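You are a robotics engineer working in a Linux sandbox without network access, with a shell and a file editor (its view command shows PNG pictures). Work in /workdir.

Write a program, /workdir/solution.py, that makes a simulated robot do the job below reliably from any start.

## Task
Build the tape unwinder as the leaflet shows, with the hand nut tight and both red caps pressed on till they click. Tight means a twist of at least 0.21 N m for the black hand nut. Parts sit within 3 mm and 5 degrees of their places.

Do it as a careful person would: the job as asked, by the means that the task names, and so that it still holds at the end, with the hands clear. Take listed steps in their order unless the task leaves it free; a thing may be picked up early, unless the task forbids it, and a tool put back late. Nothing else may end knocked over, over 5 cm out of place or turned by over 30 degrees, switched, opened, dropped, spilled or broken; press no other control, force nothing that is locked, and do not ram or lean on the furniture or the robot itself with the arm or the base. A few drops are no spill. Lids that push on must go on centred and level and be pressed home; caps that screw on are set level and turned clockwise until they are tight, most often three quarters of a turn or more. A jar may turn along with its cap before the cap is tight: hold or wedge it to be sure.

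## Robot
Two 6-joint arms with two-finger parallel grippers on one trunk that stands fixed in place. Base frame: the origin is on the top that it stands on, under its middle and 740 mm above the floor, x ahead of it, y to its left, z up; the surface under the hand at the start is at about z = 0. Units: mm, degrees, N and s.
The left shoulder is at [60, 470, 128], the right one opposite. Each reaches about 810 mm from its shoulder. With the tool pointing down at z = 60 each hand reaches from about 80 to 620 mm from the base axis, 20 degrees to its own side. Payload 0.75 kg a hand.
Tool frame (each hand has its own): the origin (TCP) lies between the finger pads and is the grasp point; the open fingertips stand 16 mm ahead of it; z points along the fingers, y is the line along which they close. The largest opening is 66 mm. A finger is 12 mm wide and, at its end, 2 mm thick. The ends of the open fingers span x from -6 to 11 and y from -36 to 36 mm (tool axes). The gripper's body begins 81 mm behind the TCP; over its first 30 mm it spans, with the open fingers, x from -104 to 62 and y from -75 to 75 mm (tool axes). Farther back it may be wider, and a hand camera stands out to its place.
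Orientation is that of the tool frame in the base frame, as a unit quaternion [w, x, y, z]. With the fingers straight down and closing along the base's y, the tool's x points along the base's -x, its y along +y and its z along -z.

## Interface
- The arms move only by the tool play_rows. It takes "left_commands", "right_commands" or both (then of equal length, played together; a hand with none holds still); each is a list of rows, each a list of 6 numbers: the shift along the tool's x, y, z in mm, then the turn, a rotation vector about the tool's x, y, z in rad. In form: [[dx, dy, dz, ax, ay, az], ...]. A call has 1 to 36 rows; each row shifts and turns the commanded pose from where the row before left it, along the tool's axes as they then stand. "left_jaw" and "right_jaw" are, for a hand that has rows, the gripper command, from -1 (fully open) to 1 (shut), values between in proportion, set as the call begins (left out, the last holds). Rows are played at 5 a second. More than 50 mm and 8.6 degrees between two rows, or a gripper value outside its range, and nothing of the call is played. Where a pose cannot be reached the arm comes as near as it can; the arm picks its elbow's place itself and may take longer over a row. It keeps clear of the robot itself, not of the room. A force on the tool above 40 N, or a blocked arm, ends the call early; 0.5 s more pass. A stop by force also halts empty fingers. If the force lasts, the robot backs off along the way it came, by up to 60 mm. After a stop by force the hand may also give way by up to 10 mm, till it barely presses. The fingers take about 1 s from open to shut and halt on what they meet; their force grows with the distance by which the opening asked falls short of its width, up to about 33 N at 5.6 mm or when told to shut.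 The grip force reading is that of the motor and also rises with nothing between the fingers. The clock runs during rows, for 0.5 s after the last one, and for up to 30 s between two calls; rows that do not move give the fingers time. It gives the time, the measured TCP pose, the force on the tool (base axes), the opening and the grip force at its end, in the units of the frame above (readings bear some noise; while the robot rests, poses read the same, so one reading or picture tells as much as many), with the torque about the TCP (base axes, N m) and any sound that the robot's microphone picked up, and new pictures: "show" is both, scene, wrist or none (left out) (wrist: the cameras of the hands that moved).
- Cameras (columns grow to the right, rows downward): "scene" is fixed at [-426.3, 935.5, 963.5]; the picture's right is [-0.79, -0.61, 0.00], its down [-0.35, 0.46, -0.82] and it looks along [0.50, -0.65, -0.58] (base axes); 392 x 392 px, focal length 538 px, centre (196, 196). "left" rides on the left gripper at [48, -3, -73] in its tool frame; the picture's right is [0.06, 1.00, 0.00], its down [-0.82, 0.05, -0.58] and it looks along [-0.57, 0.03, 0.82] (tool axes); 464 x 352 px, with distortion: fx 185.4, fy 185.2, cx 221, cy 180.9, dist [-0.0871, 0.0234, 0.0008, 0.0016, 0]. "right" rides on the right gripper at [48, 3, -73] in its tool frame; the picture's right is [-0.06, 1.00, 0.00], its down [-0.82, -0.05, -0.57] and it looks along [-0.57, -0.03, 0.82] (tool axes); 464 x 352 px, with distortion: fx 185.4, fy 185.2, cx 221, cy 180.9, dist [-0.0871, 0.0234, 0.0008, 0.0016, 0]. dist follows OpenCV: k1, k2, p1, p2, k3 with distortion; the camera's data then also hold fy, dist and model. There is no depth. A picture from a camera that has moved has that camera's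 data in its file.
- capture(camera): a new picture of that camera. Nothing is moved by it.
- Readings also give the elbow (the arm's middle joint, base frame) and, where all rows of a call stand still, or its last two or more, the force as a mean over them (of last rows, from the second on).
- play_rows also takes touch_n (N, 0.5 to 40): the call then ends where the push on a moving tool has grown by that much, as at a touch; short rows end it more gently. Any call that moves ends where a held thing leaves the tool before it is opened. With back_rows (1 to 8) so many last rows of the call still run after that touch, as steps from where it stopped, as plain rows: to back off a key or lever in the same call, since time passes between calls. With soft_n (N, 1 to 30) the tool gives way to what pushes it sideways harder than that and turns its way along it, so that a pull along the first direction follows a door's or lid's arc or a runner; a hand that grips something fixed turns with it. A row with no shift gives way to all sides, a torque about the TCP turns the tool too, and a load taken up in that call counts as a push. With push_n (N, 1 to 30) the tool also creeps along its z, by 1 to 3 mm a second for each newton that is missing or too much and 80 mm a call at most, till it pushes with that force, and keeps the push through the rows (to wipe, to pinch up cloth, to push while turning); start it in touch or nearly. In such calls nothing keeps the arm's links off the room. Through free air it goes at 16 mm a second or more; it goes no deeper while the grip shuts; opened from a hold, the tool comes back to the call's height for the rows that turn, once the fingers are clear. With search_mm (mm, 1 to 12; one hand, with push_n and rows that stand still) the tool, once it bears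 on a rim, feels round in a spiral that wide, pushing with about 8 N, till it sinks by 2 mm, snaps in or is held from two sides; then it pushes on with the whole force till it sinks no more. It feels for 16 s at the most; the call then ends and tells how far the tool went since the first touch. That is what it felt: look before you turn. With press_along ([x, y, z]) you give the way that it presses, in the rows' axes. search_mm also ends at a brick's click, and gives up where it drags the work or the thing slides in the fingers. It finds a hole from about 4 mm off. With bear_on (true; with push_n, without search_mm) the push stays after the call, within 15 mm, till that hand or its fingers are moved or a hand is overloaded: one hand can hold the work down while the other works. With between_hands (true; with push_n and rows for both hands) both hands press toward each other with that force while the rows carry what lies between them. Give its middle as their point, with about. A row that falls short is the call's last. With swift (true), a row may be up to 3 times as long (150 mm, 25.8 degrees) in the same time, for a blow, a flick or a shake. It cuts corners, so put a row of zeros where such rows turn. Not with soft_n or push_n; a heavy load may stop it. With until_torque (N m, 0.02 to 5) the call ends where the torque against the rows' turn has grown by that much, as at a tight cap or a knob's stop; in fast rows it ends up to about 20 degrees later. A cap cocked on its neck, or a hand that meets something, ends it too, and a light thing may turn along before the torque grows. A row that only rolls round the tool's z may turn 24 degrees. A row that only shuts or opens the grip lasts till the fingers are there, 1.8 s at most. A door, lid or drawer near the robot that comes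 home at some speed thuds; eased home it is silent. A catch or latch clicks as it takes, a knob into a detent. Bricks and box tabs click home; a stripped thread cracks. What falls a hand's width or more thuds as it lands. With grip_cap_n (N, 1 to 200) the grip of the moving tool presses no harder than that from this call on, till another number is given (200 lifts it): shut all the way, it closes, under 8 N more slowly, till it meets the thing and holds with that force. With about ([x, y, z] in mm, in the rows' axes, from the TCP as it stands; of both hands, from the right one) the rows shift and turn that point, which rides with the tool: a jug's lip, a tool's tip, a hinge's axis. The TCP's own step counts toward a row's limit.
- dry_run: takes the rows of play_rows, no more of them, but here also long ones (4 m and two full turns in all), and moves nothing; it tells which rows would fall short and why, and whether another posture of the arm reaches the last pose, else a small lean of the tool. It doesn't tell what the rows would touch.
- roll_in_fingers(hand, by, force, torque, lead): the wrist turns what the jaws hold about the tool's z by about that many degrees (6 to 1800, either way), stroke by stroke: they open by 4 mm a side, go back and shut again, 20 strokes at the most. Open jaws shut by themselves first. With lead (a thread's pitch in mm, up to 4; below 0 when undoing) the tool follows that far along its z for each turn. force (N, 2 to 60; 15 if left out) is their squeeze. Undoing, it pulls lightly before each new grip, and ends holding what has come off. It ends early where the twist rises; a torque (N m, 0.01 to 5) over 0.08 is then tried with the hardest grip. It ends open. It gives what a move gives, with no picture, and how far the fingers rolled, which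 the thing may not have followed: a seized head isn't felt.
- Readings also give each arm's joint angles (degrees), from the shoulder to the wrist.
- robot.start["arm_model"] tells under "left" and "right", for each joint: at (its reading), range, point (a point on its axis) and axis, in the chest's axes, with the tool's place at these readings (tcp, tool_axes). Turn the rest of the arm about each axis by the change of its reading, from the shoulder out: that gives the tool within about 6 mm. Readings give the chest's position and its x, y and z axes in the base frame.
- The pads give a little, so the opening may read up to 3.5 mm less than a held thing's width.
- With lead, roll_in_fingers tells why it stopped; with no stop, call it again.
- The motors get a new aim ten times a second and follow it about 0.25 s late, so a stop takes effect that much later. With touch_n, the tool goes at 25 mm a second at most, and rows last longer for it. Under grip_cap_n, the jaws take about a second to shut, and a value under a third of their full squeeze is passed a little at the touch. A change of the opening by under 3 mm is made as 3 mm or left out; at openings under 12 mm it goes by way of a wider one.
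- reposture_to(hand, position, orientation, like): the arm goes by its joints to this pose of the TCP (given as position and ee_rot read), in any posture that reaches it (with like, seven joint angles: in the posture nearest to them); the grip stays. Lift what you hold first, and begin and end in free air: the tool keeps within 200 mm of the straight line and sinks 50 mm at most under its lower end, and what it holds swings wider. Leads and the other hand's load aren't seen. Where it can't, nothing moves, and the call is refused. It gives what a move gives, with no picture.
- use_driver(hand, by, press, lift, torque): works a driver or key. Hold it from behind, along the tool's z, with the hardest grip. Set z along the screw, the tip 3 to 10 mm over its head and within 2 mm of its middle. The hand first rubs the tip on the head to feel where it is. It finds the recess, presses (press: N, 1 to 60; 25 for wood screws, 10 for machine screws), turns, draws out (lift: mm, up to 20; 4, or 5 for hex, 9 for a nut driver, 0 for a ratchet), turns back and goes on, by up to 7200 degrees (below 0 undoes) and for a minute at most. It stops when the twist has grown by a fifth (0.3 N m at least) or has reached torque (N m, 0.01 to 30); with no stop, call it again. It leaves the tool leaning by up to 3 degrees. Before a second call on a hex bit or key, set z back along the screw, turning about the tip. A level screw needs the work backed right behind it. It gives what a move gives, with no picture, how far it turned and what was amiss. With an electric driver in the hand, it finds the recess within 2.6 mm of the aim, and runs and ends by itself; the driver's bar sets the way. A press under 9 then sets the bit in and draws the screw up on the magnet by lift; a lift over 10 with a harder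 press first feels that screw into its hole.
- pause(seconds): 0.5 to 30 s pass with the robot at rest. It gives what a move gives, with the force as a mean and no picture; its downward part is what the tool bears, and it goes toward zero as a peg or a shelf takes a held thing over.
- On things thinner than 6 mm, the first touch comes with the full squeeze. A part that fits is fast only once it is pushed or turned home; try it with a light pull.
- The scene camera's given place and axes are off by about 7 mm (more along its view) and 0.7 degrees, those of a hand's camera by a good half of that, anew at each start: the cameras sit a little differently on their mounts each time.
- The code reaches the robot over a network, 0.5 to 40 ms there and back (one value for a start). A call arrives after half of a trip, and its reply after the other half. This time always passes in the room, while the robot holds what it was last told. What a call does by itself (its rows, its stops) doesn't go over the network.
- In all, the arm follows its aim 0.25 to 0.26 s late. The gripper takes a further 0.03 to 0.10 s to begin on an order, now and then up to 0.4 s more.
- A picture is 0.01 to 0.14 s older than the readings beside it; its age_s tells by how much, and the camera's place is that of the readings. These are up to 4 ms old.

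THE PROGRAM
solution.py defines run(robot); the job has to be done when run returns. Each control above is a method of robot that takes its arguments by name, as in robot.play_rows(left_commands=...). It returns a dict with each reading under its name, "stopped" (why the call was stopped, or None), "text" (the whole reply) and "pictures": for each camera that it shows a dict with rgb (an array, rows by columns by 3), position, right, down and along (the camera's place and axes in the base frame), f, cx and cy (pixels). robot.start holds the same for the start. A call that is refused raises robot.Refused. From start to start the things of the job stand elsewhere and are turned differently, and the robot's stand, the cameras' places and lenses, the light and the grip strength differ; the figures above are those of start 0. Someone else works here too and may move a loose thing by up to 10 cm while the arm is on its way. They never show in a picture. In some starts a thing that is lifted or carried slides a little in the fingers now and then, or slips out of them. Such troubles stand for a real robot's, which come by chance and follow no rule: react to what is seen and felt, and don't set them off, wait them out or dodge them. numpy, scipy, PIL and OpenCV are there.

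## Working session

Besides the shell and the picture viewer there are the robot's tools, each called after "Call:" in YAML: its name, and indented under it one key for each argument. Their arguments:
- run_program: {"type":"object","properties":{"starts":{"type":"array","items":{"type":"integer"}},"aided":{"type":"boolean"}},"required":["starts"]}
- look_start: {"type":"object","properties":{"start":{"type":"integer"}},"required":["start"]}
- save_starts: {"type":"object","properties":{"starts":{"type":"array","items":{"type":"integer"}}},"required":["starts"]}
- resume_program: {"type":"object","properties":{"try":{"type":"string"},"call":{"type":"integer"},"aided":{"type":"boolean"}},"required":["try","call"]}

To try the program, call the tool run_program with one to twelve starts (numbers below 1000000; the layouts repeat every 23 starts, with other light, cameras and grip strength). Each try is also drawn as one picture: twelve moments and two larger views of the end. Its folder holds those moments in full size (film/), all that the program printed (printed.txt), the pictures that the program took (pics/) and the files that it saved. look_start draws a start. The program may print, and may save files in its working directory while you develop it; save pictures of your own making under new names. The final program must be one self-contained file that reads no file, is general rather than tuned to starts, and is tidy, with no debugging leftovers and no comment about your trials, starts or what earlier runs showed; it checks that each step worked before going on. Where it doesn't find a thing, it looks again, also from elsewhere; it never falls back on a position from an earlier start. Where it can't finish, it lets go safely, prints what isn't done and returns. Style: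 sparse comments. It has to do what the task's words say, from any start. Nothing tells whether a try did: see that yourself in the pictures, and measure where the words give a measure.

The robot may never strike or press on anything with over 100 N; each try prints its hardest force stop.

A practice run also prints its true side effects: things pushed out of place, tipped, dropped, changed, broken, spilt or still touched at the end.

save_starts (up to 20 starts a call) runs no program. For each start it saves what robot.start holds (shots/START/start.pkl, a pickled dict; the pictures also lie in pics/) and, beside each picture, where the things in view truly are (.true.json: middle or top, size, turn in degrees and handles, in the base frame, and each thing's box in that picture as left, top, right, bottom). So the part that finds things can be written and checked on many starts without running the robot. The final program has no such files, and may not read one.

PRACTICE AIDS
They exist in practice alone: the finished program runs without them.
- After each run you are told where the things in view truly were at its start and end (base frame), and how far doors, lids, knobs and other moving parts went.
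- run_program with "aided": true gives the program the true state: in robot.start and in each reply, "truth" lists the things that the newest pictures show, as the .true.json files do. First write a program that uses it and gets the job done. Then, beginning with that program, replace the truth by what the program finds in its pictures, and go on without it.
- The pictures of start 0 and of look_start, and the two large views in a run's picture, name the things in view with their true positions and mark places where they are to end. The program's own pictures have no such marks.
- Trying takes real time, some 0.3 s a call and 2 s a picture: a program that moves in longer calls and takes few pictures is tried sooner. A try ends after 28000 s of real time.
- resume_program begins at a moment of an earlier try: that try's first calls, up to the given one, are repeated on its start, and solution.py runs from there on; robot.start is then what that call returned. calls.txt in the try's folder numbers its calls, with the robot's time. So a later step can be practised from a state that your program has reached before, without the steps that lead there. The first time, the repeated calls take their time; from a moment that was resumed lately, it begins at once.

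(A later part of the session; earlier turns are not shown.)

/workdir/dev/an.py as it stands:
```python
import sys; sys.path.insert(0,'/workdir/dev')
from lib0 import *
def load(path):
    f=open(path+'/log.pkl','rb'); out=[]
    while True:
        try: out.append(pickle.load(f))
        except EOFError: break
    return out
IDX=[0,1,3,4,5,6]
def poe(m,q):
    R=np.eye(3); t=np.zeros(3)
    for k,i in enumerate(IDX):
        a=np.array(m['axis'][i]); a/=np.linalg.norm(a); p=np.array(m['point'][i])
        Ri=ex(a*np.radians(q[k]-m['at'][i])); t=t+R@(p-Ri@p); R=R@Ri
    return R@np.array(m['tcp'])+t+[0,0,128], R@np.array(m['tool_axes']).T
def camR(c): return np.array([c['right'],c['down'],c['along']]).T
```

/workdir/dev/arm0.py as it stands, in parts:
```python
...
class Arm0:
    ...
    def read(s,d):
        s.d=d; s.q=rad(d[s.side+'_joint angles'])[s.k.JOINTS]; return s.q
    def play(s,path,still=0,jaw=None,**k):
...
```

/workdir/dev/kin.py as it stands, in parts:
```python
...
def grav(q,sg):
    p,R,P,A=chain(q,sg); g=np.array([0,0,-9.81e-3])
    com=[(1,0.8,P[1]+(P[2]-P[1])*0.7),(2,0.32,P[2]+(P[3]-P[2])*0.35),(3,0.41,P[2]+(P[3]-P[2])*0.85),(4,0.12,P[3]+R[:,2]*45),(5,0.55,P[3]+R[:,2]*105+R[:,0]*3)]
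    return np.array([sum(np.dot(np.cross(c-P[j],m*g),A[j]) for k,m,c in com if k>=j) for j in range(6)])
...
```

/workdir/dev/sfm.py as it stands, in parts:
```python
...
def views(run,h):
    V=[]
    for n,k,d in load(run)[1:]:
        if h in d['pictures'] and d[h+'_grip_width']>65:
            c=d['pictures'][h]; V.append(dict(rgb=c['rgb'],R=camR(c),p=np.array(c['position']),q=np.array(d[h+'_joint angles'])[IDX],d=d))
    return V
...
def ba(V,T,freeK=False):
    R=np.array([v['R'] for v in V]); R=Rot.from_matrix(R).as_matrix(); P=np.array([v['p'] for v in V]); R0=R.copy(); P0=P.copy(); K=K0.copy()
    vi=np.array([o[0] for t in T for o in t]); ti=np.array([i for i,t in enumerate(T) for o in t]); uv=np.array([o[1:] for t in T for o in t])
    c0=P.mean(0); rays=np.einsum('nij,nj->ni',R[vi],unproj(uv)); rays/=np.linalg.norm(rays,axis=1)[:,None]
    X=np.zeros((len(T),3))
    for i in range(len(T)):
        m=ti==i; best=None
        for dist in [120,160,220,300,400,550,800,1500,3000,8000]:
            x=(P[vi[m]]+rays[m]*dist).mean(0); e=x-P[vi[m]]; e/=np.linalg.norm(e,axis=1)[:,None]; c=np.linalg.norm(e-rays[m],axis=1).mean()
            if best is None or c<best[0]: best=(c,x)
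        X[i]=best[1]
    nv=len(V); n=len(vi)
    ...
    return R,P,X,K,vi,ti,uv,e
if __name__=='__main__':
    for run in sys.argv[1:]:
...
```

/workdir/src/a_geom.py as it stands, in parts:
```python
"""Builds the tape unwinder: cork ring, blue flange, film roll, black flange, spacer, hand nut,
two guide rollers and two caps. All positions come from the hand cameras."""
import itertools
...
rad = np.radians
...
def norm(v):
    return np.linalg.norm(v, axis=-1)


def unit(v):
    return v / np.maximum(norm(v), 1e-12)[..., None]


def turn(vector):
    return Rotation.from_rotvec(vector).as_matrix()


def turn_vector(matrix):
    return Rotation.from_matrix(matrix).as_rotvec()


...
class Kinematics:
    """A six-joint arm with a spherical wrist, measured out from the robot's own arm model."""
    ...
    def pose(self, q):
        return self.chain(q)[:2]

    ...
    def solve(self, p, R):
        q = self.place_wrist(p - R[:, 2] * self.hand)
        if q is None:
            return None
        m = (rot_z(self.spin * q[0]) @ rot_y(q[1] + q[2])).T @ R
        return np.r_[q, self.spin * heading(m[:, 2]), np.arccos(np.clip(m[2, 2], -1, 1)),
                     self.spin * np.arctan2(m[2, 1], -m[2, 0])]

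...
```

View /tmp/m.png

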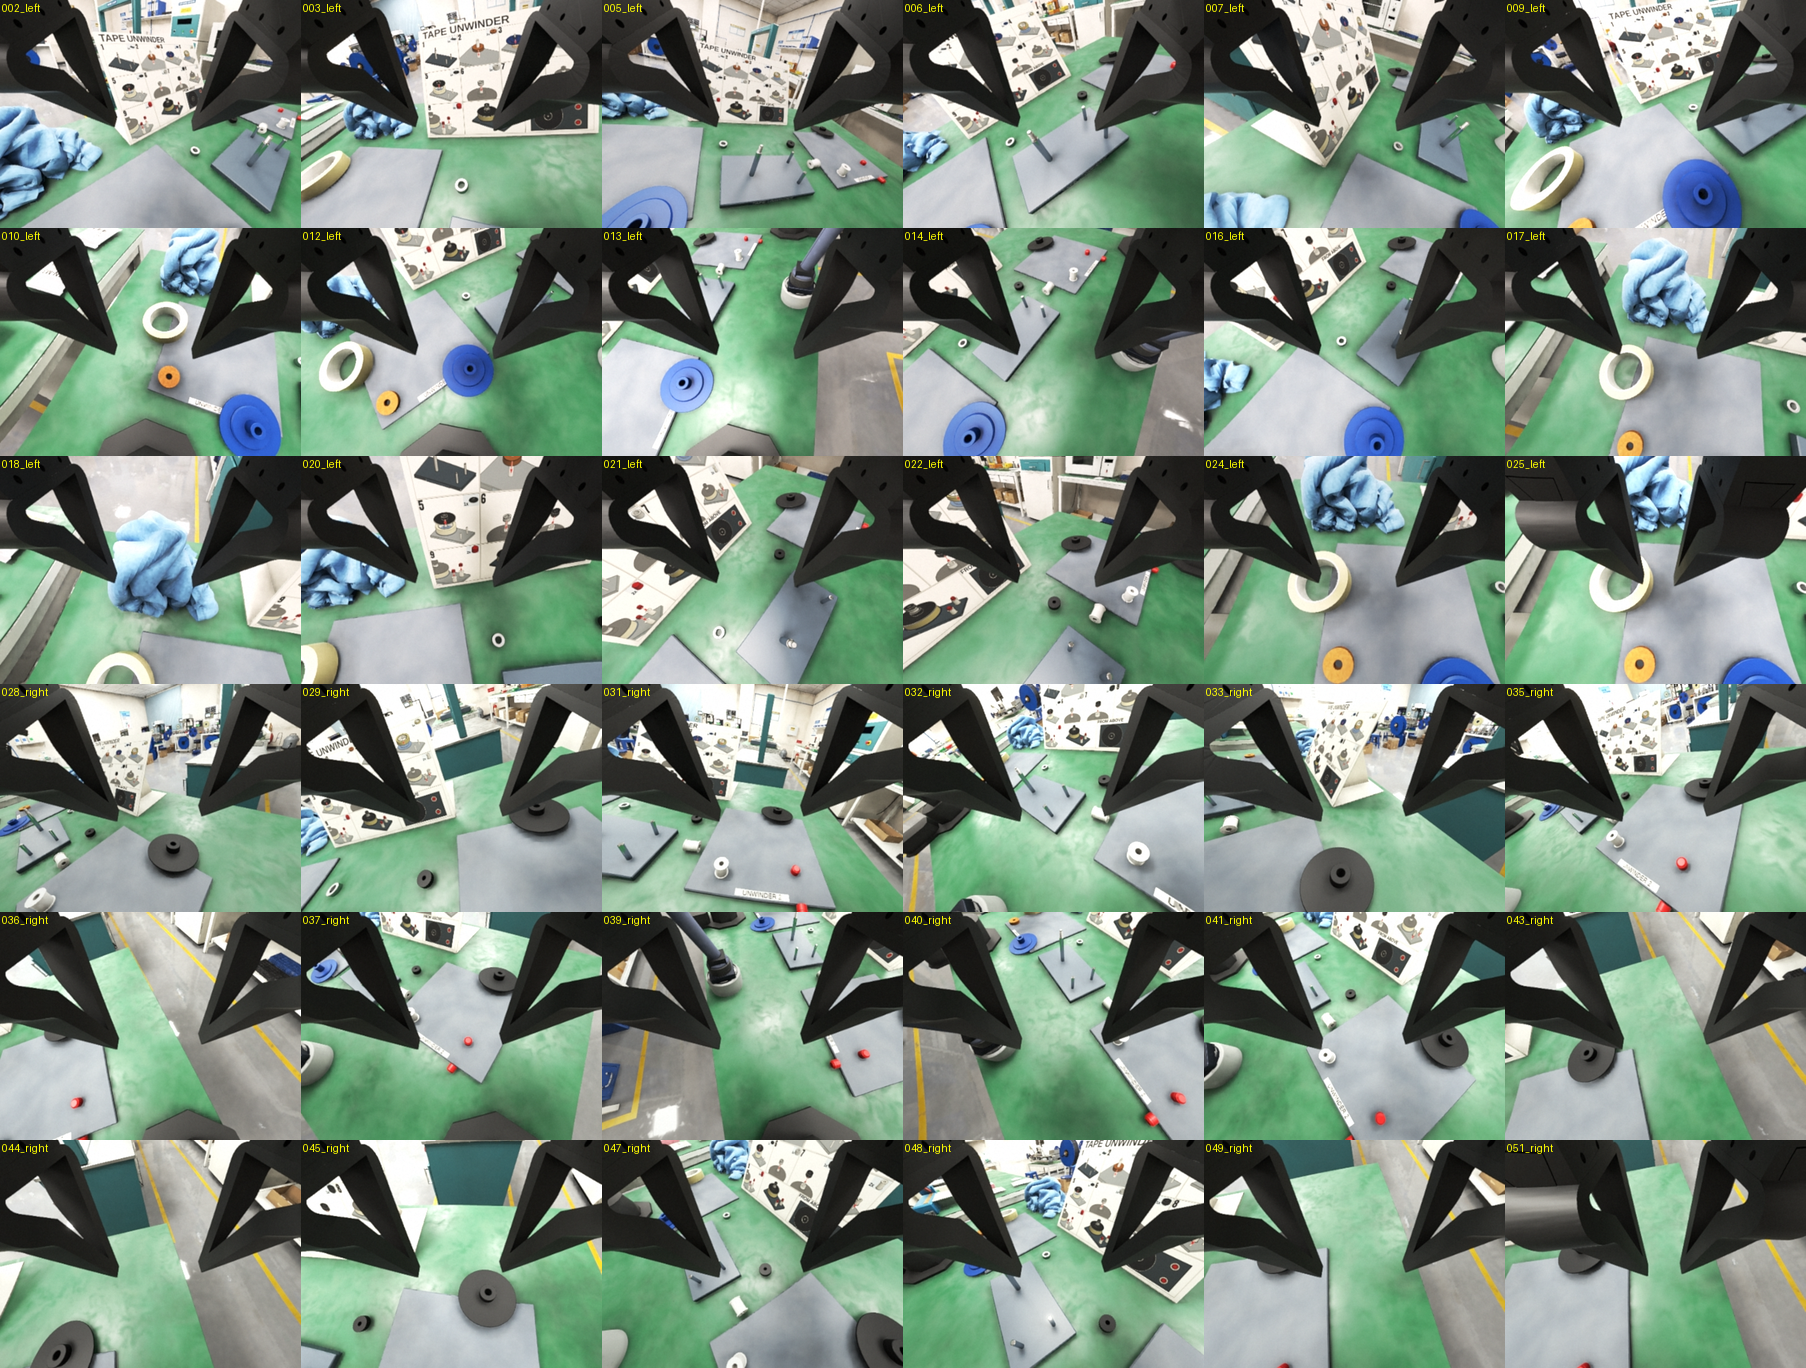

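```bash
cd /workdir; cat > src/b_view.py <<'E'


class Lens:
    def __init__(self, picture):
        self.focal = np.array([picture["f"], picture.get("fy", picture["f"])])
        self.centre = np.array([picture["cx"], picture["cy"]]) - 0.5
        self.dist = np.array(picture.get("dist", np.zeros(5)), float)

    def project(self, points):
        depth = np.maximum(points[..., 2], 1e-3)
        x, y = np.clip(points[..., 0] / depth, -2, 2), np.clip(points[..., 1] / depth, -2, 2)
        k1, k2, p1, p2, k3 = self.dist
        r = x * x + y * y
        gain = 1 + r * (k1 + r * (k2 + r * k3))
        bent = np.stack([x * gain + 2 * p1 * x * y + p2 * (r + 2 * x * x),
                         y * gain + 2 * p2 * x * y + p1 * (r + 2 * y * y)], -1)
        return bent * self.focal + self.centre

    def rays(self, pixels):
        pixels = np.asarray(pixels, float)
        rays = np.ones(pixels.shape[:-1] + (3,))
        rays[..., :2] = (pixels - self.centre) / self.focal
        for _ in range(10):
            rays[..., :2] += (pixels - self.project(rays)) / self.focal
        return unit(rays)


def sample(image, pixels, mode=cv2.INTER_LINEAR):
    flat = pixels.reshape(-1, 2).astype(np.float32)
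    padded = np.zeros((len(flat) // 256 + 1, 256, 2), np.float32)
    padded.reshape(-1, 2)[:len(flat)] = flat
    values = cv2.remap(image, padded, None, mode, borderMode=cv2.BORDER_REPLICATE)
    return values.reshape(-1, *image.shape[2:])[:len(flat)].reshape(pixels.shape[:-1] + image.shape[2:])


class View:
    """A picture with the camera's place (p) and axes (R); `clear` marks what the fingers leave free."""

    def __init__(self, rgb, lens, p=None, R=None):
        self.rgb, self.lens, self.p, self.R = rgb, lens, p, R
        self.image = cv2.GaussianBlur(rgb.astype(np.float32), (0, 0), 0.6)
        self.clear = np.pad(np.ones((rgb.shape[0] - 8, rgb.shape[1] - 8), np.uint8), 4)

    def project(self, points):
        return self.lens.project((points - self.p) @ self.R)

    def rays(self, pixels):
        return self.lens.rays(pixels) @ self.R.T

    def sees(self, points):
        return sample(self.clear, self.project(points), cv2.INTER_NEAREST) > 0

    def on_plane(self, pixels, height):
        rays = self.rays(pixels)
        return self.p + rays * ((height - self.p[2]) / np.minimum(rays[..., 2], -1e-3))[..., None]

    def outline(self, points, tangents):
        """Pixels, their normals, and how fast each point's shift moves it along its normal."""
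        pixels = self.project(points + np.vstack([np.zeros(3), np.eye(3) * 0.01])[:, None])
        slope = (pixels[1:] - pixels[0]) * 100
        along = unit(np.einsum("knc,nk->nc", slope, tangents))
        normals = np.c_[along[:, 1], -along[:, 0]]
        return pixels[0], normals, np.einsum("knc,nc->nk", slope, normals)

    def edges(self, pixels, normals, reach):
        """The offset to the nearest strong edge along each normal, and its strength."""
        steps = np.arange(-np.ceil(reach * 2) - 2, np.ceil(reach * 2) + 3) * 0.5
        line = pixels[:, None] + normals[:, None] * steps[:, None]
        along = np.c_[-normals[:, 1], normals[:, 0]][:, None] * 0.7
        profile = (sample(self.image, line + along, cv2.INTER_CUBIC) + sample(self.image, line - along, cv2.INTER_CUBIC))
        strength = norm(profile[:, 2:] - profile[:, :-2]) / 2
        before, here, after = strength[:, :-2], strength[:, 1:-1], strength[:, 2:]
        worth = np.sqrt(here) * (here >= before) * (here > after) * np.exp(-0.5 * (steps[2:-2] / (0.7 * reach)) ** 2)
        at = np.arange(len(pixels)), worth.argmax(1)
        bend = np.minimum(before[at] - 2 * here[at] + after[at], -1e-6)
        offset = steps[2:-2][at[1]] + 0.25 * np.clip((before[at] - after[at]) / bend, -1, 1)
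        return offset, here[at] * (worth[at] > 0)

    def equations(self, points, tangents, pivot, reach):
        """Normal equations for the shift and turn about `pivot` that bring an outline onto its edges."""
        if len(points) < 4:
            return np.zeros((6, 6)), np.zeros(6)
        pixels, normals, slope = self.outline(points, tangents)
        offset, strength = self.edges(pixels, normals, reach)
        weight = strength ** 2 / (strength ** 2 + 8 ** 2) / (1 + (offset / (0.3 * reach)) ** 2) ** 2 / 0.5 ** 2
        jacobian = np.c_[slope, np.cross(points - pivot, slope)]
        return jacobian.T @ (jacobian * weight[:, None]), jacobian.T @ (offset * weight)

    def agreement(self, pixels, normals):
        """From 0 to 1 for each point: whether an edge runs along the outline there."""
        along = np.stack([-normals[..., 1], normals[..., 0]], -1)
        a, b, c, d = sample(self.image, pixels + 0.6 * np.stack([normals, -normals, along, -along]))
        across, lengthwise = norm(a - b) ** 2, norm(c - d) ** 2
        return across / (across + 6 * lengthwise + 9 ** 2)


def segment(a, b, spacing):
    count = max(2, int(norm(b - a) / spacing))
    return a + (b - a) * ((np.arange(count) + 0.5) / count)[:, None], np.tile(unit(b - a), (count, 1))


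def join(pieces):
    return tuple(np.concatenate(column) for column in zip(*pieces))
E
cat > dev/cal0.py <<'E'
import sys,pickle,time; sys.path.insert(0,'/workdir/dev')
from an import load
import numpy as np
np.set_printoptions(precision=2,suppress=True,linewidth=200)
exec(open('/workdir/src/a_geom.py').read()); exec(open('/workdir/src/b_view.py').read())
RUNS=[f'/workdir/runs/008_start{i}' for i in (30,35,45,32,26,37,39,29,33,44,47,41)]
def getviews(run):
    L=load(run); s=L[0][2]; V=[]; K={h:Kinematics(s,h) for h in ('left','right')}; M={}
    truth={}
    for n,k,d in L:
        for t in d.get('truth',[]): truth[(t['name'],tuple(t['centre']))]=t
    for h in K:
        mine=[]
        for n,k,d in L[1:]:
            if h in d['pictures']:
                c=d['pictures'][h]; v=View(c['rgb'],Lens(c),np.array(c['position']),Rotation.from_matrix(np.array([c['right'],c['down'],c['along']]).T).as_matrix())
                v.hand=h; v.q=rad(d[h+'_joint angles'])[K[h].JOINTS]; v.width=d[h+'_grip_width']; mine.append(v)
        F=[K[h].pose(v.q) for v in mine]
        mp=np.mean([R.T@(v.p-p) for v,(p,R) in zip(mine,F)],0); mR=Rotation.from_matrix([R.T@v.R for v,(p,R) in zip(mine,F)]).mean().as_matrix()
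        for v in mine:
            R=v.R@mR.T; v.q=K[h].solve(v.p-R@mp,R)
        M[h]=(mp,mR); V+=mine
        op=[v for v in mine if v.width>65]; G=np.array([v.rgb.max(2) for v in op]); hi=np.percentile(G,80,axis=0)
        m=(cv2.dilate((hi<90).astype(np.uint8),np.ones((7,7)))==0).astype(np.uint8)
        for v in op: v.clear=v.clear*m
    return V,K,M,list(truth.values())
def matches(views):
    sift=cv2.SIFT_create(nfeatures=900,contrastThreshold=0.015,enable_precise_upscale=True); F=[]
    for v in views:
        k,de=sift.detectAndCompute(cv2.cvtColor(v.rgb,cv2.COLOR_RGB2GRAY),cv2.erode(v.clear,np.ones((7,7))))
        F.append((np.array([a.pt for a in k]),np.sqrt(de/de.sum(1,keepdims=True))))
    out=[]
    for i,j in itertools.combinations(range(len(views)),2):
        S=F[i][1]@F[j][1].T; b=S.argmax(1); d=np.sqrt(np.maximum(2-2*np.partition(S,-2,1)[:,-2:],0))
        a=np.where((d[:,1]<0.75*d[:,0])&(S.argmax(0)[b]==np.arange(len(b))))[0]
        if len(a)>=6: out.append((i,j,F[i][0][a],F[j][0][b[a]]))
    return out
def ba(V,K,M,P,intr=False,sl=(0.15,0.03),mprior=None,sag=False):
    H=['left','right']; n=len(V); NP=20; x=np.zeros(2*NP+6*n)
    sig=np.r_[np.tile(np.r_[rad([.4,.4,.4,2.5,2.5,2.5]),[4]*3,rad([.3]*3),np.array([1,1,1])*(1 if intr else 1e-4),rad([.3]*5)*(1 if sag else 1e-4)],2),np.tile([sl[0]]*3+[rad(sl[1])]*3,n)]
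    import kin
    I=np.concatenate([[i]*len(a) for i,j,a,b in P]); J=np.concatenate([[j]*len(a) for i,j,a,b in P])
    A=np.concatenate([p[2] for p in P]); B=np.concatenate([p[3] for p in P]); L0=V[0].lens; hand=np.array([H.index(v.hand) for v in V])
    G=[kin.grav(v.q,-K[v.hand].spin) for v in V]
    def rays(px,idx,x):
        t=x[:2*NP].reshape(2,NP)[hand[idx],12:15]
        return L0.rays((px-L0.centre-t[:,1:])/(1+t[:,:1]/185)+L0.centre)
    for it in range(16):
        T=np.zeros((6*n,len(x))); 
        for i,v in enumerate(V):
            o=hand[i]*NP; t=x[o:o+NP]; k=K[v.hand]; q=v.q+t[:6]; q[1:5]+=t[15:19]*G[i][1:5]; p,R=k.pose(q); s=x[2*NP+6*i:][:6]
            v.mp=M[v.hand][0]+t[6:9]; v.mR=turn(t[9:12])@M[v.hand][1]
            v.p=p+R@v.mp+s[:3]; v.R=turn(s[3:])@R@v.mR; Jq=k.jacobian(q,v.p)
            T[6*i:6*i+6,o:o+6]=Jq; T[6*i:6*i+6,o+15:o+19]=Jq[:,1:5]*G[i][1:5]; T[6*i:6*i+3,o+6:o+9]=R; T[6*i+3:6*i+6,o+9:o+12]=R; T[6*i:6*i+6,2*NP+6*i:2*NP+6*i+6]=np.eye(6)
        Rs=np.array([v.R for v in V]); Ps=np.array([v.p for v in V]); base=Ps[J]-Ps[I]
        def err(x):
            a=np.einsum('nij,nj->ni',Rs[I],rays(A,I,x)); b=np.einsum('nij,nj->ni',Rs[J],rays(B,J,x))
            den=np.sqrt(norm(np.cross(base,a))**2+norm(np.cross(base,b))**2)/185
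            return np.sum(base*np.cross(a,b),1)/den,a,b,den
        e,a,b,den=err(x); ab=np.cross(a,b)
        Ja=np.c_[-ab,np.cross(a,np.cross(b,base))]/den[:,None]; Jb=np.c_[ab,np.cross(b,np.cross(base,a))]/den[:,None]
        Jv=np.zeros((len(e),6*n)); r=np.arange(len(e))[:,None]; Jv[r,6*I[:,None]+np.arange(6)]=Ja; Jv[r,6*J[:,None]+np.arange(6)]=Jb
        Jx=Jv@T
        if intr:
            for c in [12,13,14,NP+12,NP+13,NP+14]:
                y=x.copy(); y[c]+=0.01; Jx[:,c]=(err(y)[0]-e)/0.01
        sc=max(0.4,8*0.65**it); w=1/(1+(e/sc)**2)**2/(1.5*sc)**2
        Hs=Jx.T@(Jx*w[:,None])+np.diag(1/sig**2); g=Jx.T@(w*e)+x/sig**2
        x-=np.linalg.solve(Hs,g)
    sd=np.sqrt(np.diag(np.linalg.inv(Hs)))
    return x[:2*NP].reshape(2,NP),sd[:2*NP].reshape(2,NP),e,x[2*NP:].reshape(-1,6),(I,J,a,b)
def show(t): return np.r_[np.degrees(t[:6]),t[6:9],np.degrees(t[9:12]),t[12:15],np.degrees(t[15:19])]
if __name__=='__main__':
  for run in RUNS:
    t0=time.time(); V,K,M,truth=getviews(run); W=[v for v in V if v.width>65]; P=matches(W); t1=time.time()
    x,sd,e,s,_=ba(W,K,M,P,intr=True,sag=True)
    print(run[-2:],len(e),'inl',(abs(e)<.5).sum(),'med %.2f'%np.median(abs(e[abs(e)<1])),'slack',s[:,:3].std(0),np.degrees(s[:,3:].std(0)),'t %.1f %.1f'%(t1-t0,time.time()-t1))
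    for i in range(2): print('  ',show(x[i]))
  print('sd',show(sd[0]))
E
python3 dev/cal0.py
```

```text
30 9446 inl 4825 med 0.12 slack [0.01 0.01 0.02] [0.   0.01 0.  ] t 1.9 1.6
   [ 0.95  0.13 -0.   -3.17 -0.29 -0.02  1.74  1.05 -5.3  -0.04 -0.21 -0.01 -0.03 -0.14 -0.04  0.   -0.04  0.05  0.12]
   [ 1.1   0.24 -0.16 -2.39 -0.65 -3.9  -6.7   4.71 -0.24  0.12  0.06 -0.08  0.29  0.16  0.22  0.   -0.01  0.02  0.12]
35 8715 inl 4512 med 0.13 slack [0.02 0.02 0.02] [0.   0.01 0.01] t 1.8 1.4
   [ 0.06 -0.02 -0.22 -0.71  1.48  1.36  5.73 -2.92 -1.94  0.18  0.35 -0.01  0.14  0.03 -0.04  0.01 -0.06  0.1   0.03]
   [-1.51 -0.5   0.1   4.98  0.39  2.6  -0.94  1.41  1.98 -0.   -0.25  0.03 -0.04  0.24  0.06  0.02 -0.05 -0.11 -0.08]
45 8620 inl 4349 med 0.12 slack [0.02 0.01 0.02] [0.   0.01 0.  ] t 1.8 1.4
   [-0.06 -0.03 -0.04  1.26  0.11 -0.44  2.31  0.06 -4.1  -0.18 -0.16  0.01  0.13  0.08  0.14  0.   -0.01  0.1   0.09]
   [ 0.09  0.01  0.03 -1.43  1.68  3.34 -1.6  -1.27  1.44  0.23 -0.36  0.05  0.16  0.13 -0.24  0.   -0.02  0.07  0.05]
32 7266 inl 3771 med 0.13 slack [0.01 0.01 0.02] [0.01 0.   0.  ] t 1.7 1.2
   [-1.12  0.14 -0.09  3.6   0.08  1.68  1.54 -1.71 -0.85 -0.   -0.01 -0.02  0.02  0.   -0.04  0.   -0.1  -0.13 -0.06]
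   [ 1.3  -0.05 -0.11 -4.31 -0.7  -5.6  -3.24  3.02  2.54  0.18  0.27 -0.1  -0.02  0.43  0.23  0.01 -0.    0.11  0.12]
26 6070 inl 3308 med 0.13 slack [0.01 0.02 0.02] [0.01 0.   0.  ] t 1.6 1.1
   [-1.57 -0.31 -0.07  4.32  0.12 -3.03  2.17  3.97 -3.48 -0.44 -0.38  0.02 -0.08  0.03 -0.37  0.01  0.02  0.14  0.07]
   [ 0.79  0.41  0.17 -2.22 -0.56 -1.81 -1.53 -1.57  3.02  0.11  0.05 -0.02  0.41  0.19  0.19  0.01 -0.07 -0.08 -0.2 ]
37 8287 inl 4216 med 0.13 slack [0.02 0.01 0.02] [0.   0.01 0.  ] t 1.8 1.4
   [ 0.96 -0.15  0.13 -1.94 -1.53  0.85  1.22  1.5  -6.91  0.23  0.45 -0.02  0.43 -0.11  0.13 -0.    0.03  0.17 -0.02]
   [-0.2   0.33 -0.   -0.11  0.6  -3.63 -0.69  1.12  1.19 -0.31 -0.14 -0.06 -0.15  0.02  0.16 -0.01 -0.12 -0.18  0.06]
39 7894 inl 4278 med 0.13 slack [0.01 0.02 0.02] [0.   0.01 0.01] t 1.8 1.3
   [-0.68  0.28  0.13  0.18  0.82  2.13 -3.16  1.18  0.31  0.4   0.21 -0.04 -0.04  0.05  0.19 -0.    0.02 -0.05 -0.18]
   [-0.41  0.24 -0.15  2.81 -1.22 -1.46  3.63 -5.2  -3.09  0.08 -0.13  0.   -0.54 -0.28 -0.13  0.01 -0.05  0.02  0.08]
29 8534 inl 4001 med 0.14 slack [0.01 0.01 0.02] [0. 0. 0.] t 1.8 1.4
   [-0.12 -0.09  0.11  1.11  0.23  0.79  1.99  1.38 -3.18  0.08  0.2  -0.02  0.3   0.    0.15  0.   -0.03 -0.13 -0.04]
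   [ 0.47  0.26 -0.19 -1.62  1.7  -4.04 -2.51  0.43  3.64  0.04  0.37 -0.06  0.05  0.44  0.01 -0.   -0.07  0.11  0.09]
33 8475 inl 4667 med 0.13 slack [0.02 0.02 0.02] [0.   0.01 0.  ] t 2.0 1.4
   [ 0.4  -0.33 -0.02 -1.01 -2.43 -1.19  3.84 -0.23 -4.75  0.36 -0.12  0.02 -0.03  0.28 -0.24  0.01  0.07 -0.08 -0.07]
   [-0.51 -0.08  0.16  1.53 -2.06  4.74 -7.24  2.19 12.01 -0.25  0.09  0.06  0.68  0.28  0.3   0.   -0.12 -0.11 -0.08]
44 8054 inl 4596 med 0.13 slack [0.02 0.02 0.02] [0.   0.   0.01] t 1.8 1.3
   [-0.74  0.05  0.03 -0.04  2.11 -4.91 -1.31 -1.05 -1.6   0.08 -0.02  0.08 -0.07  0.39  0.32  0.    0.04  0.08  0.  ]
   [ 1.15  0.05 -0.05 -0.97 -1.63 -0.4  -3.3   3.26  1.57  0.13 -0.45 -0.02  0.04 -0.13 -0.16  0.    0.   -0.05  0.03]
47 8378 inl 4168 med 0.13 slack [0.02 0.01 0.02] [0. 0. 0.] t 1.6 1.3
   [-0.42 -0.29  0.04  1.69  0.27 -1.37  1.71 -2.26  4.12 -0.19 -0.17  0.03 -0.05  0.03  0.09 -0.   -0.06 -0.06 -0.16]
   [ 0.19 -0.66  0.1  -1.16  0.21 -1.88  3.61 -2.72 -6.08 -0.23  0.33 -0.01 -0.2   0.06 -0.06 -0.01  0.1   0.15 -0.09]
41 5788 inl 2648 med 0.13 slack [0.02 0.01 0.02] [0.   0.01 0.  ] t 1.4 1.0
   [-0.13  0.24 -0.09  2.84 -1.36  0.81  3.   -1.78 -8.39 -0.29  0.12 -0.   -0.05 -0.19 -0.1  -0.01 -0.02  0.02  0.04]
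   [-0.2   0.01 -0.08 -2.42  2.24  1.49  0.39 -0.4  -2.65 -0.21  0.13  0.02 -0.25  0.38 -0.36  0.    0.11  0.16  0.06]
sd [0.06 0.15 0.3  0.03 0.12 0.3  0.54 0.63 1.04 0.06 0.11 0.3  0.34 0.34 0.39 0.01 0.09 0.21 0.19]
```

```bash
cd /workdir; cat > /tmp/t.py <<'E'
import sys; sys.path.insert(0,'/workdir/dev')
from cal0 import *
out={}
for run in RUNS:
    V,K,M,truth=getviews(run); W=[v for v in V if v.width>65]; P=matches(W); line=run[-2:]
    for sl,sag in [((.15,.03),True),((.001,.0001),True),((.001,.0001),False),((.03,.01),False)]:
        x,sd,e,s,_=ba(W,K,M,P,sl=sl,sag=sag)
        line+=' | %d %.3f'%((abs(e)<.3).sum(),np.mean(np.minimum(abs(e),0.5)))
        if sag and sl[0]<.01: line+=str(show(x[0])[15:])+str(show(x[1])[15:])
    print(line)
    out[run]=(x,M)
print(show(sd[0]))
pickle.dump(out,open('/tmp/cal.pkl','wb'))
E
python3 /tmp/t.py
```

```text
30 | 4153 0.318 | 4141 0.321[ 0.01 -0.03  0.13  0.17][0.   0.   0.04 0.15] | 4132 0.322 | 4152 0.320
35 | 3870 0.319 | 3825 0.322[ 0.01 -0.06  0.06 -0.  ][ 0.02 -0.06 -0.16 -0.1 ] | 3792 0.323 | 3799 0.322
45 | 3827 0.319 | 3777 0.322[ 0.   -0.03  0.12  0.08][ 0.   -0.08  0.05  0.06] | 3763 0.322 | 3778 0.321
32 | 3261 0.318 | 3220 0.321[ 0.01 -0.07 -0.16 -0.08][0.01 0.03 0.1  0.15] | 3182 0.324 | 3203 0.323
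26 | 2888 0.308 | 2859 0.311[0.02 0.02 0.16 0.02][ 0.01 -0.04 -0.12 -0.18] | 2803 0.313 | 2825 0.312
37 | 3551 0.324 | 3516 0.326[-0.    0.03  0.26  0.03][-0.   -0.14 -0.21  0.15] | 3503 0.328 | 3516 0.327
39 | 3734 0.308 | 3696 0.310[-0.    0.02 -0.1  -0.21][ 0.   -0.1  -0.01  0.06] | 3684 0.311 | 3695 0.310
29 | 3413 0.337 | 3380 0.339[ 0.   -0.04 -0.08 -0.02][ 0.   -0.02  0.12  0.09] | 3371 0.339 | 3382 0.339
33 | 3972 0.308 | 3949 0.311[ 0.01  0.09 -0.11 -0.08][-0.   -0.14 -0.12  0.03] | 3926 0.312 | 3936 0.311
44 | 3964 0.300 | 3943 0.302[0.   0.04 0.11 0.01][ 0.    0.02 -0.08  0.01] | 3948 0.302 | 3952 0.302
47 | 3624 0.324 | 3600 0.325[-0.   -0.03 -0.07 -0.21][-0.    0.1   0.12 -0.13] | 3578 0.327 | 3580 0.326
41 | 2298 0.339 | 2272 0.341[-0.01 -0.01  0.01  0.  ][ 0.    0.13  0.16 -0.  ] | 2281 0.343 | 2285 0.342
[0.05 0.06 0.09 0.02 0.08 0.3  0.34 0.45 0.46 0.05 0.05 0.3  0.   0.   0.   0.   0.   0.   0.  ]
```

```bash
cd /workdir; cat > dev/fing.py <<'E'
import sys; sys.path.insert(0,'/workdir/dev')
from cal0 import *
cal=pickle.load(open('/tmp/cal.pkl','rb')); items=[]
for run in RUNS:
    V,K,M,truth=getviews(run); x,M=cal[run]
    for i,h in enumerate(['left','right']):
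        op=[v for v in V if v.hand==h and v.width>65]; nar=[v for v in V if v.hand==h and v.width<65][0]
        mp=M[h][0]+x[i,6:9]; mR=turn(x[i,9:12])@M[h][1]
        a=View(np.mean([v.rgb for v in op],0),op[0].lens,mp.copy(),mR.copy()); a.width=np.mean([v.width for v in op])
        b=View(nar.rgb,nar.lens,mp.copy(),mR.copy()); b.width=nar.width
        items.append([a,b,mp,mR])
# F, A, B, C
Pm=np.array([[-19,0,-24],[-6,0,16],[6,1.5,16],[17,12,-20.]])
def lines(Pm,w):
    out=[]
    for s in (1,-1):
        Q=(Pm+[0,w/2,0])*[1,s,1]
        for k in range(3):
            p,t=segment(Q[k],Q[k+1],1.0); u=(np.arange(len(p))+.5)/len(p); keep=(u*len(p)>1.2)&((1-u)*len(p)>1.2)
            out.append((p[keep],t[keep],np.full(keep.sum(),k),u[keep],np.full(keep.sum(),s)))
    return join(out)
def draw(v,Pm):
    im=cv2.resize((255*(v.rgb/255.)**.6).astype(np.uint8),None,fx=2,fy=2,interpolation=cv2.INTER_CUBIC)
    for u in v.project(lines(Pm,v.width)[0])[::2]: cv2.circle(im,tuple(((u+.5)*2*16-8).astype(int)),12,(255,0,0),-1,cv2.LINE_AA,4)
    return im[::-1,::-1][:460]
for it in range(14):
    reach=max(2,12*0.7**it); H=np.eye(12)*1; g=np.zeros(12); R=[]
    for a,b,mp,mR in items:
        for v in (a,b):
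            p,t,k,u,s=lines(Pm,v.width); px,n,sl=v.outline(p,t); off,st=v.edges(px,n,reach); w=st**2/(st**2+64)/(1+(off/(0.3*reach))**2)**2
            J=np.zeros((len(p),12)); sl2=sl*np.c_[np.ones(len(p)),s,np.ones(len(p))]
            for j in range(len(p)): J[j,3*k[j]:3*k[j]+3]+=sl2[j]*(1-u[j]); J[j,3*k[j]+3:3*k[j]+6]+=sl2[j]*u[j]
            H+=J.T@(J*w[:,None]); g+=J.T@(w*off); R.append(np.c_[k,u,off,s])
    H[2,2]+=1e6; H[11,11]+=1e6
    Pm+=np.linalg.solve(H,g).reshape(4,3)
    if it>5:
        for a,b,mp,mR in items:
            Hs=np.diag([1/.5**2]*3+[1/rad(.06)**2]*2+[1/rad(.3)**2]); gs=-Hs@np.r_[mp-a.p,turn_vector(mR@a.R.T)]
            for v in (a,b):
                h_,g_=v.equations(*lines(Pm,v.width)[:2],v.p,reach); Hs+=h_*.2; gs+=g_*.2
            d=np.linalg.solve(Hs,gs)
            for v in (a,b): v.p=v.p-d[:3]; v.R=turn(-d[3:])@v.R
print(Pm); R=np.vstack(R)
for k in range(3):
  for s in (1,-1): print(k,s,np.array([np.median(R[(R[:,0]==k)&(R[:,3]==s)&(R[:,1]>=u)&(R[:,1]<u+.125),2]) for u in np.arange(0,1,.125)]))
D=np.array([np.r_[a.p-mp,np.degrees(turn_vector(a.R@mR.T))] for a,b,mp,mR in items]); print(D.mean(0),D.std(0)); print([round(b.width,1) for a,b,_,_ in items])
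cv2.imwrite('/tmp/m.png',np.vstack([np.hstack([draw(v,Pm) for v in items[i][:2]]) for i in (2,17)])[...,::-1])
E
python3 dev/fing.py
```

```text
[[-16.15   4.07 -24.  ]
 [ -1.55  -0.01  16.3 ]
 [  8.1    0.46  17.96]
 [ 15.43  18.2  -20.  ]]
0 1 [-0.02 -0.   -0.02 -0.01 -0.02  0.01 -0.02 -0.03]
0 -1 [ 0.02  0.01  0.    0.   -0.    0.    0.    0.01]
1 1 [  nan  0.01  0.02  0.02  0.01 -0.01  0.02   nan]
1 -1 [  nan -0.02 -0.02 -0.03 -0.05 -0.03 -0.     nan]
2 1 [-0.09  0.04 -0.   -0.01  0.01  0.01  0.   -0.02]
2 -1 [ 0.03 -0.03 -0.01 -0.02 -0.02  0.02  0.    0.02]
[-0.09  0.08  0.1  -0.   -0.   -0.01] [0.45 0.35 0.51 0.01 0.01 0.18]
[25.9, 25.9, 25.9, 25.9, 26.1, 26.1, 25.9, 25.9, 26.0, 26.0, 25.8, 25.8, 26.0, 26.0, 25.8, 25.8, 26.0, 26.0, 26.0, 26.0, 26.0, 26.0, 26.0, 26.0]
numpy/_core/fromnumeric.py:3860: RuntimeWarning: Mean of empty slice.
  return _methods._mean(a, axis=axis, dtype=dtype,
numpy/_core/_methods.py:144: RuntimeWarning: invalid value encountered in scalar divide
  ret = ret.dtype.type(ret / rcount)
```

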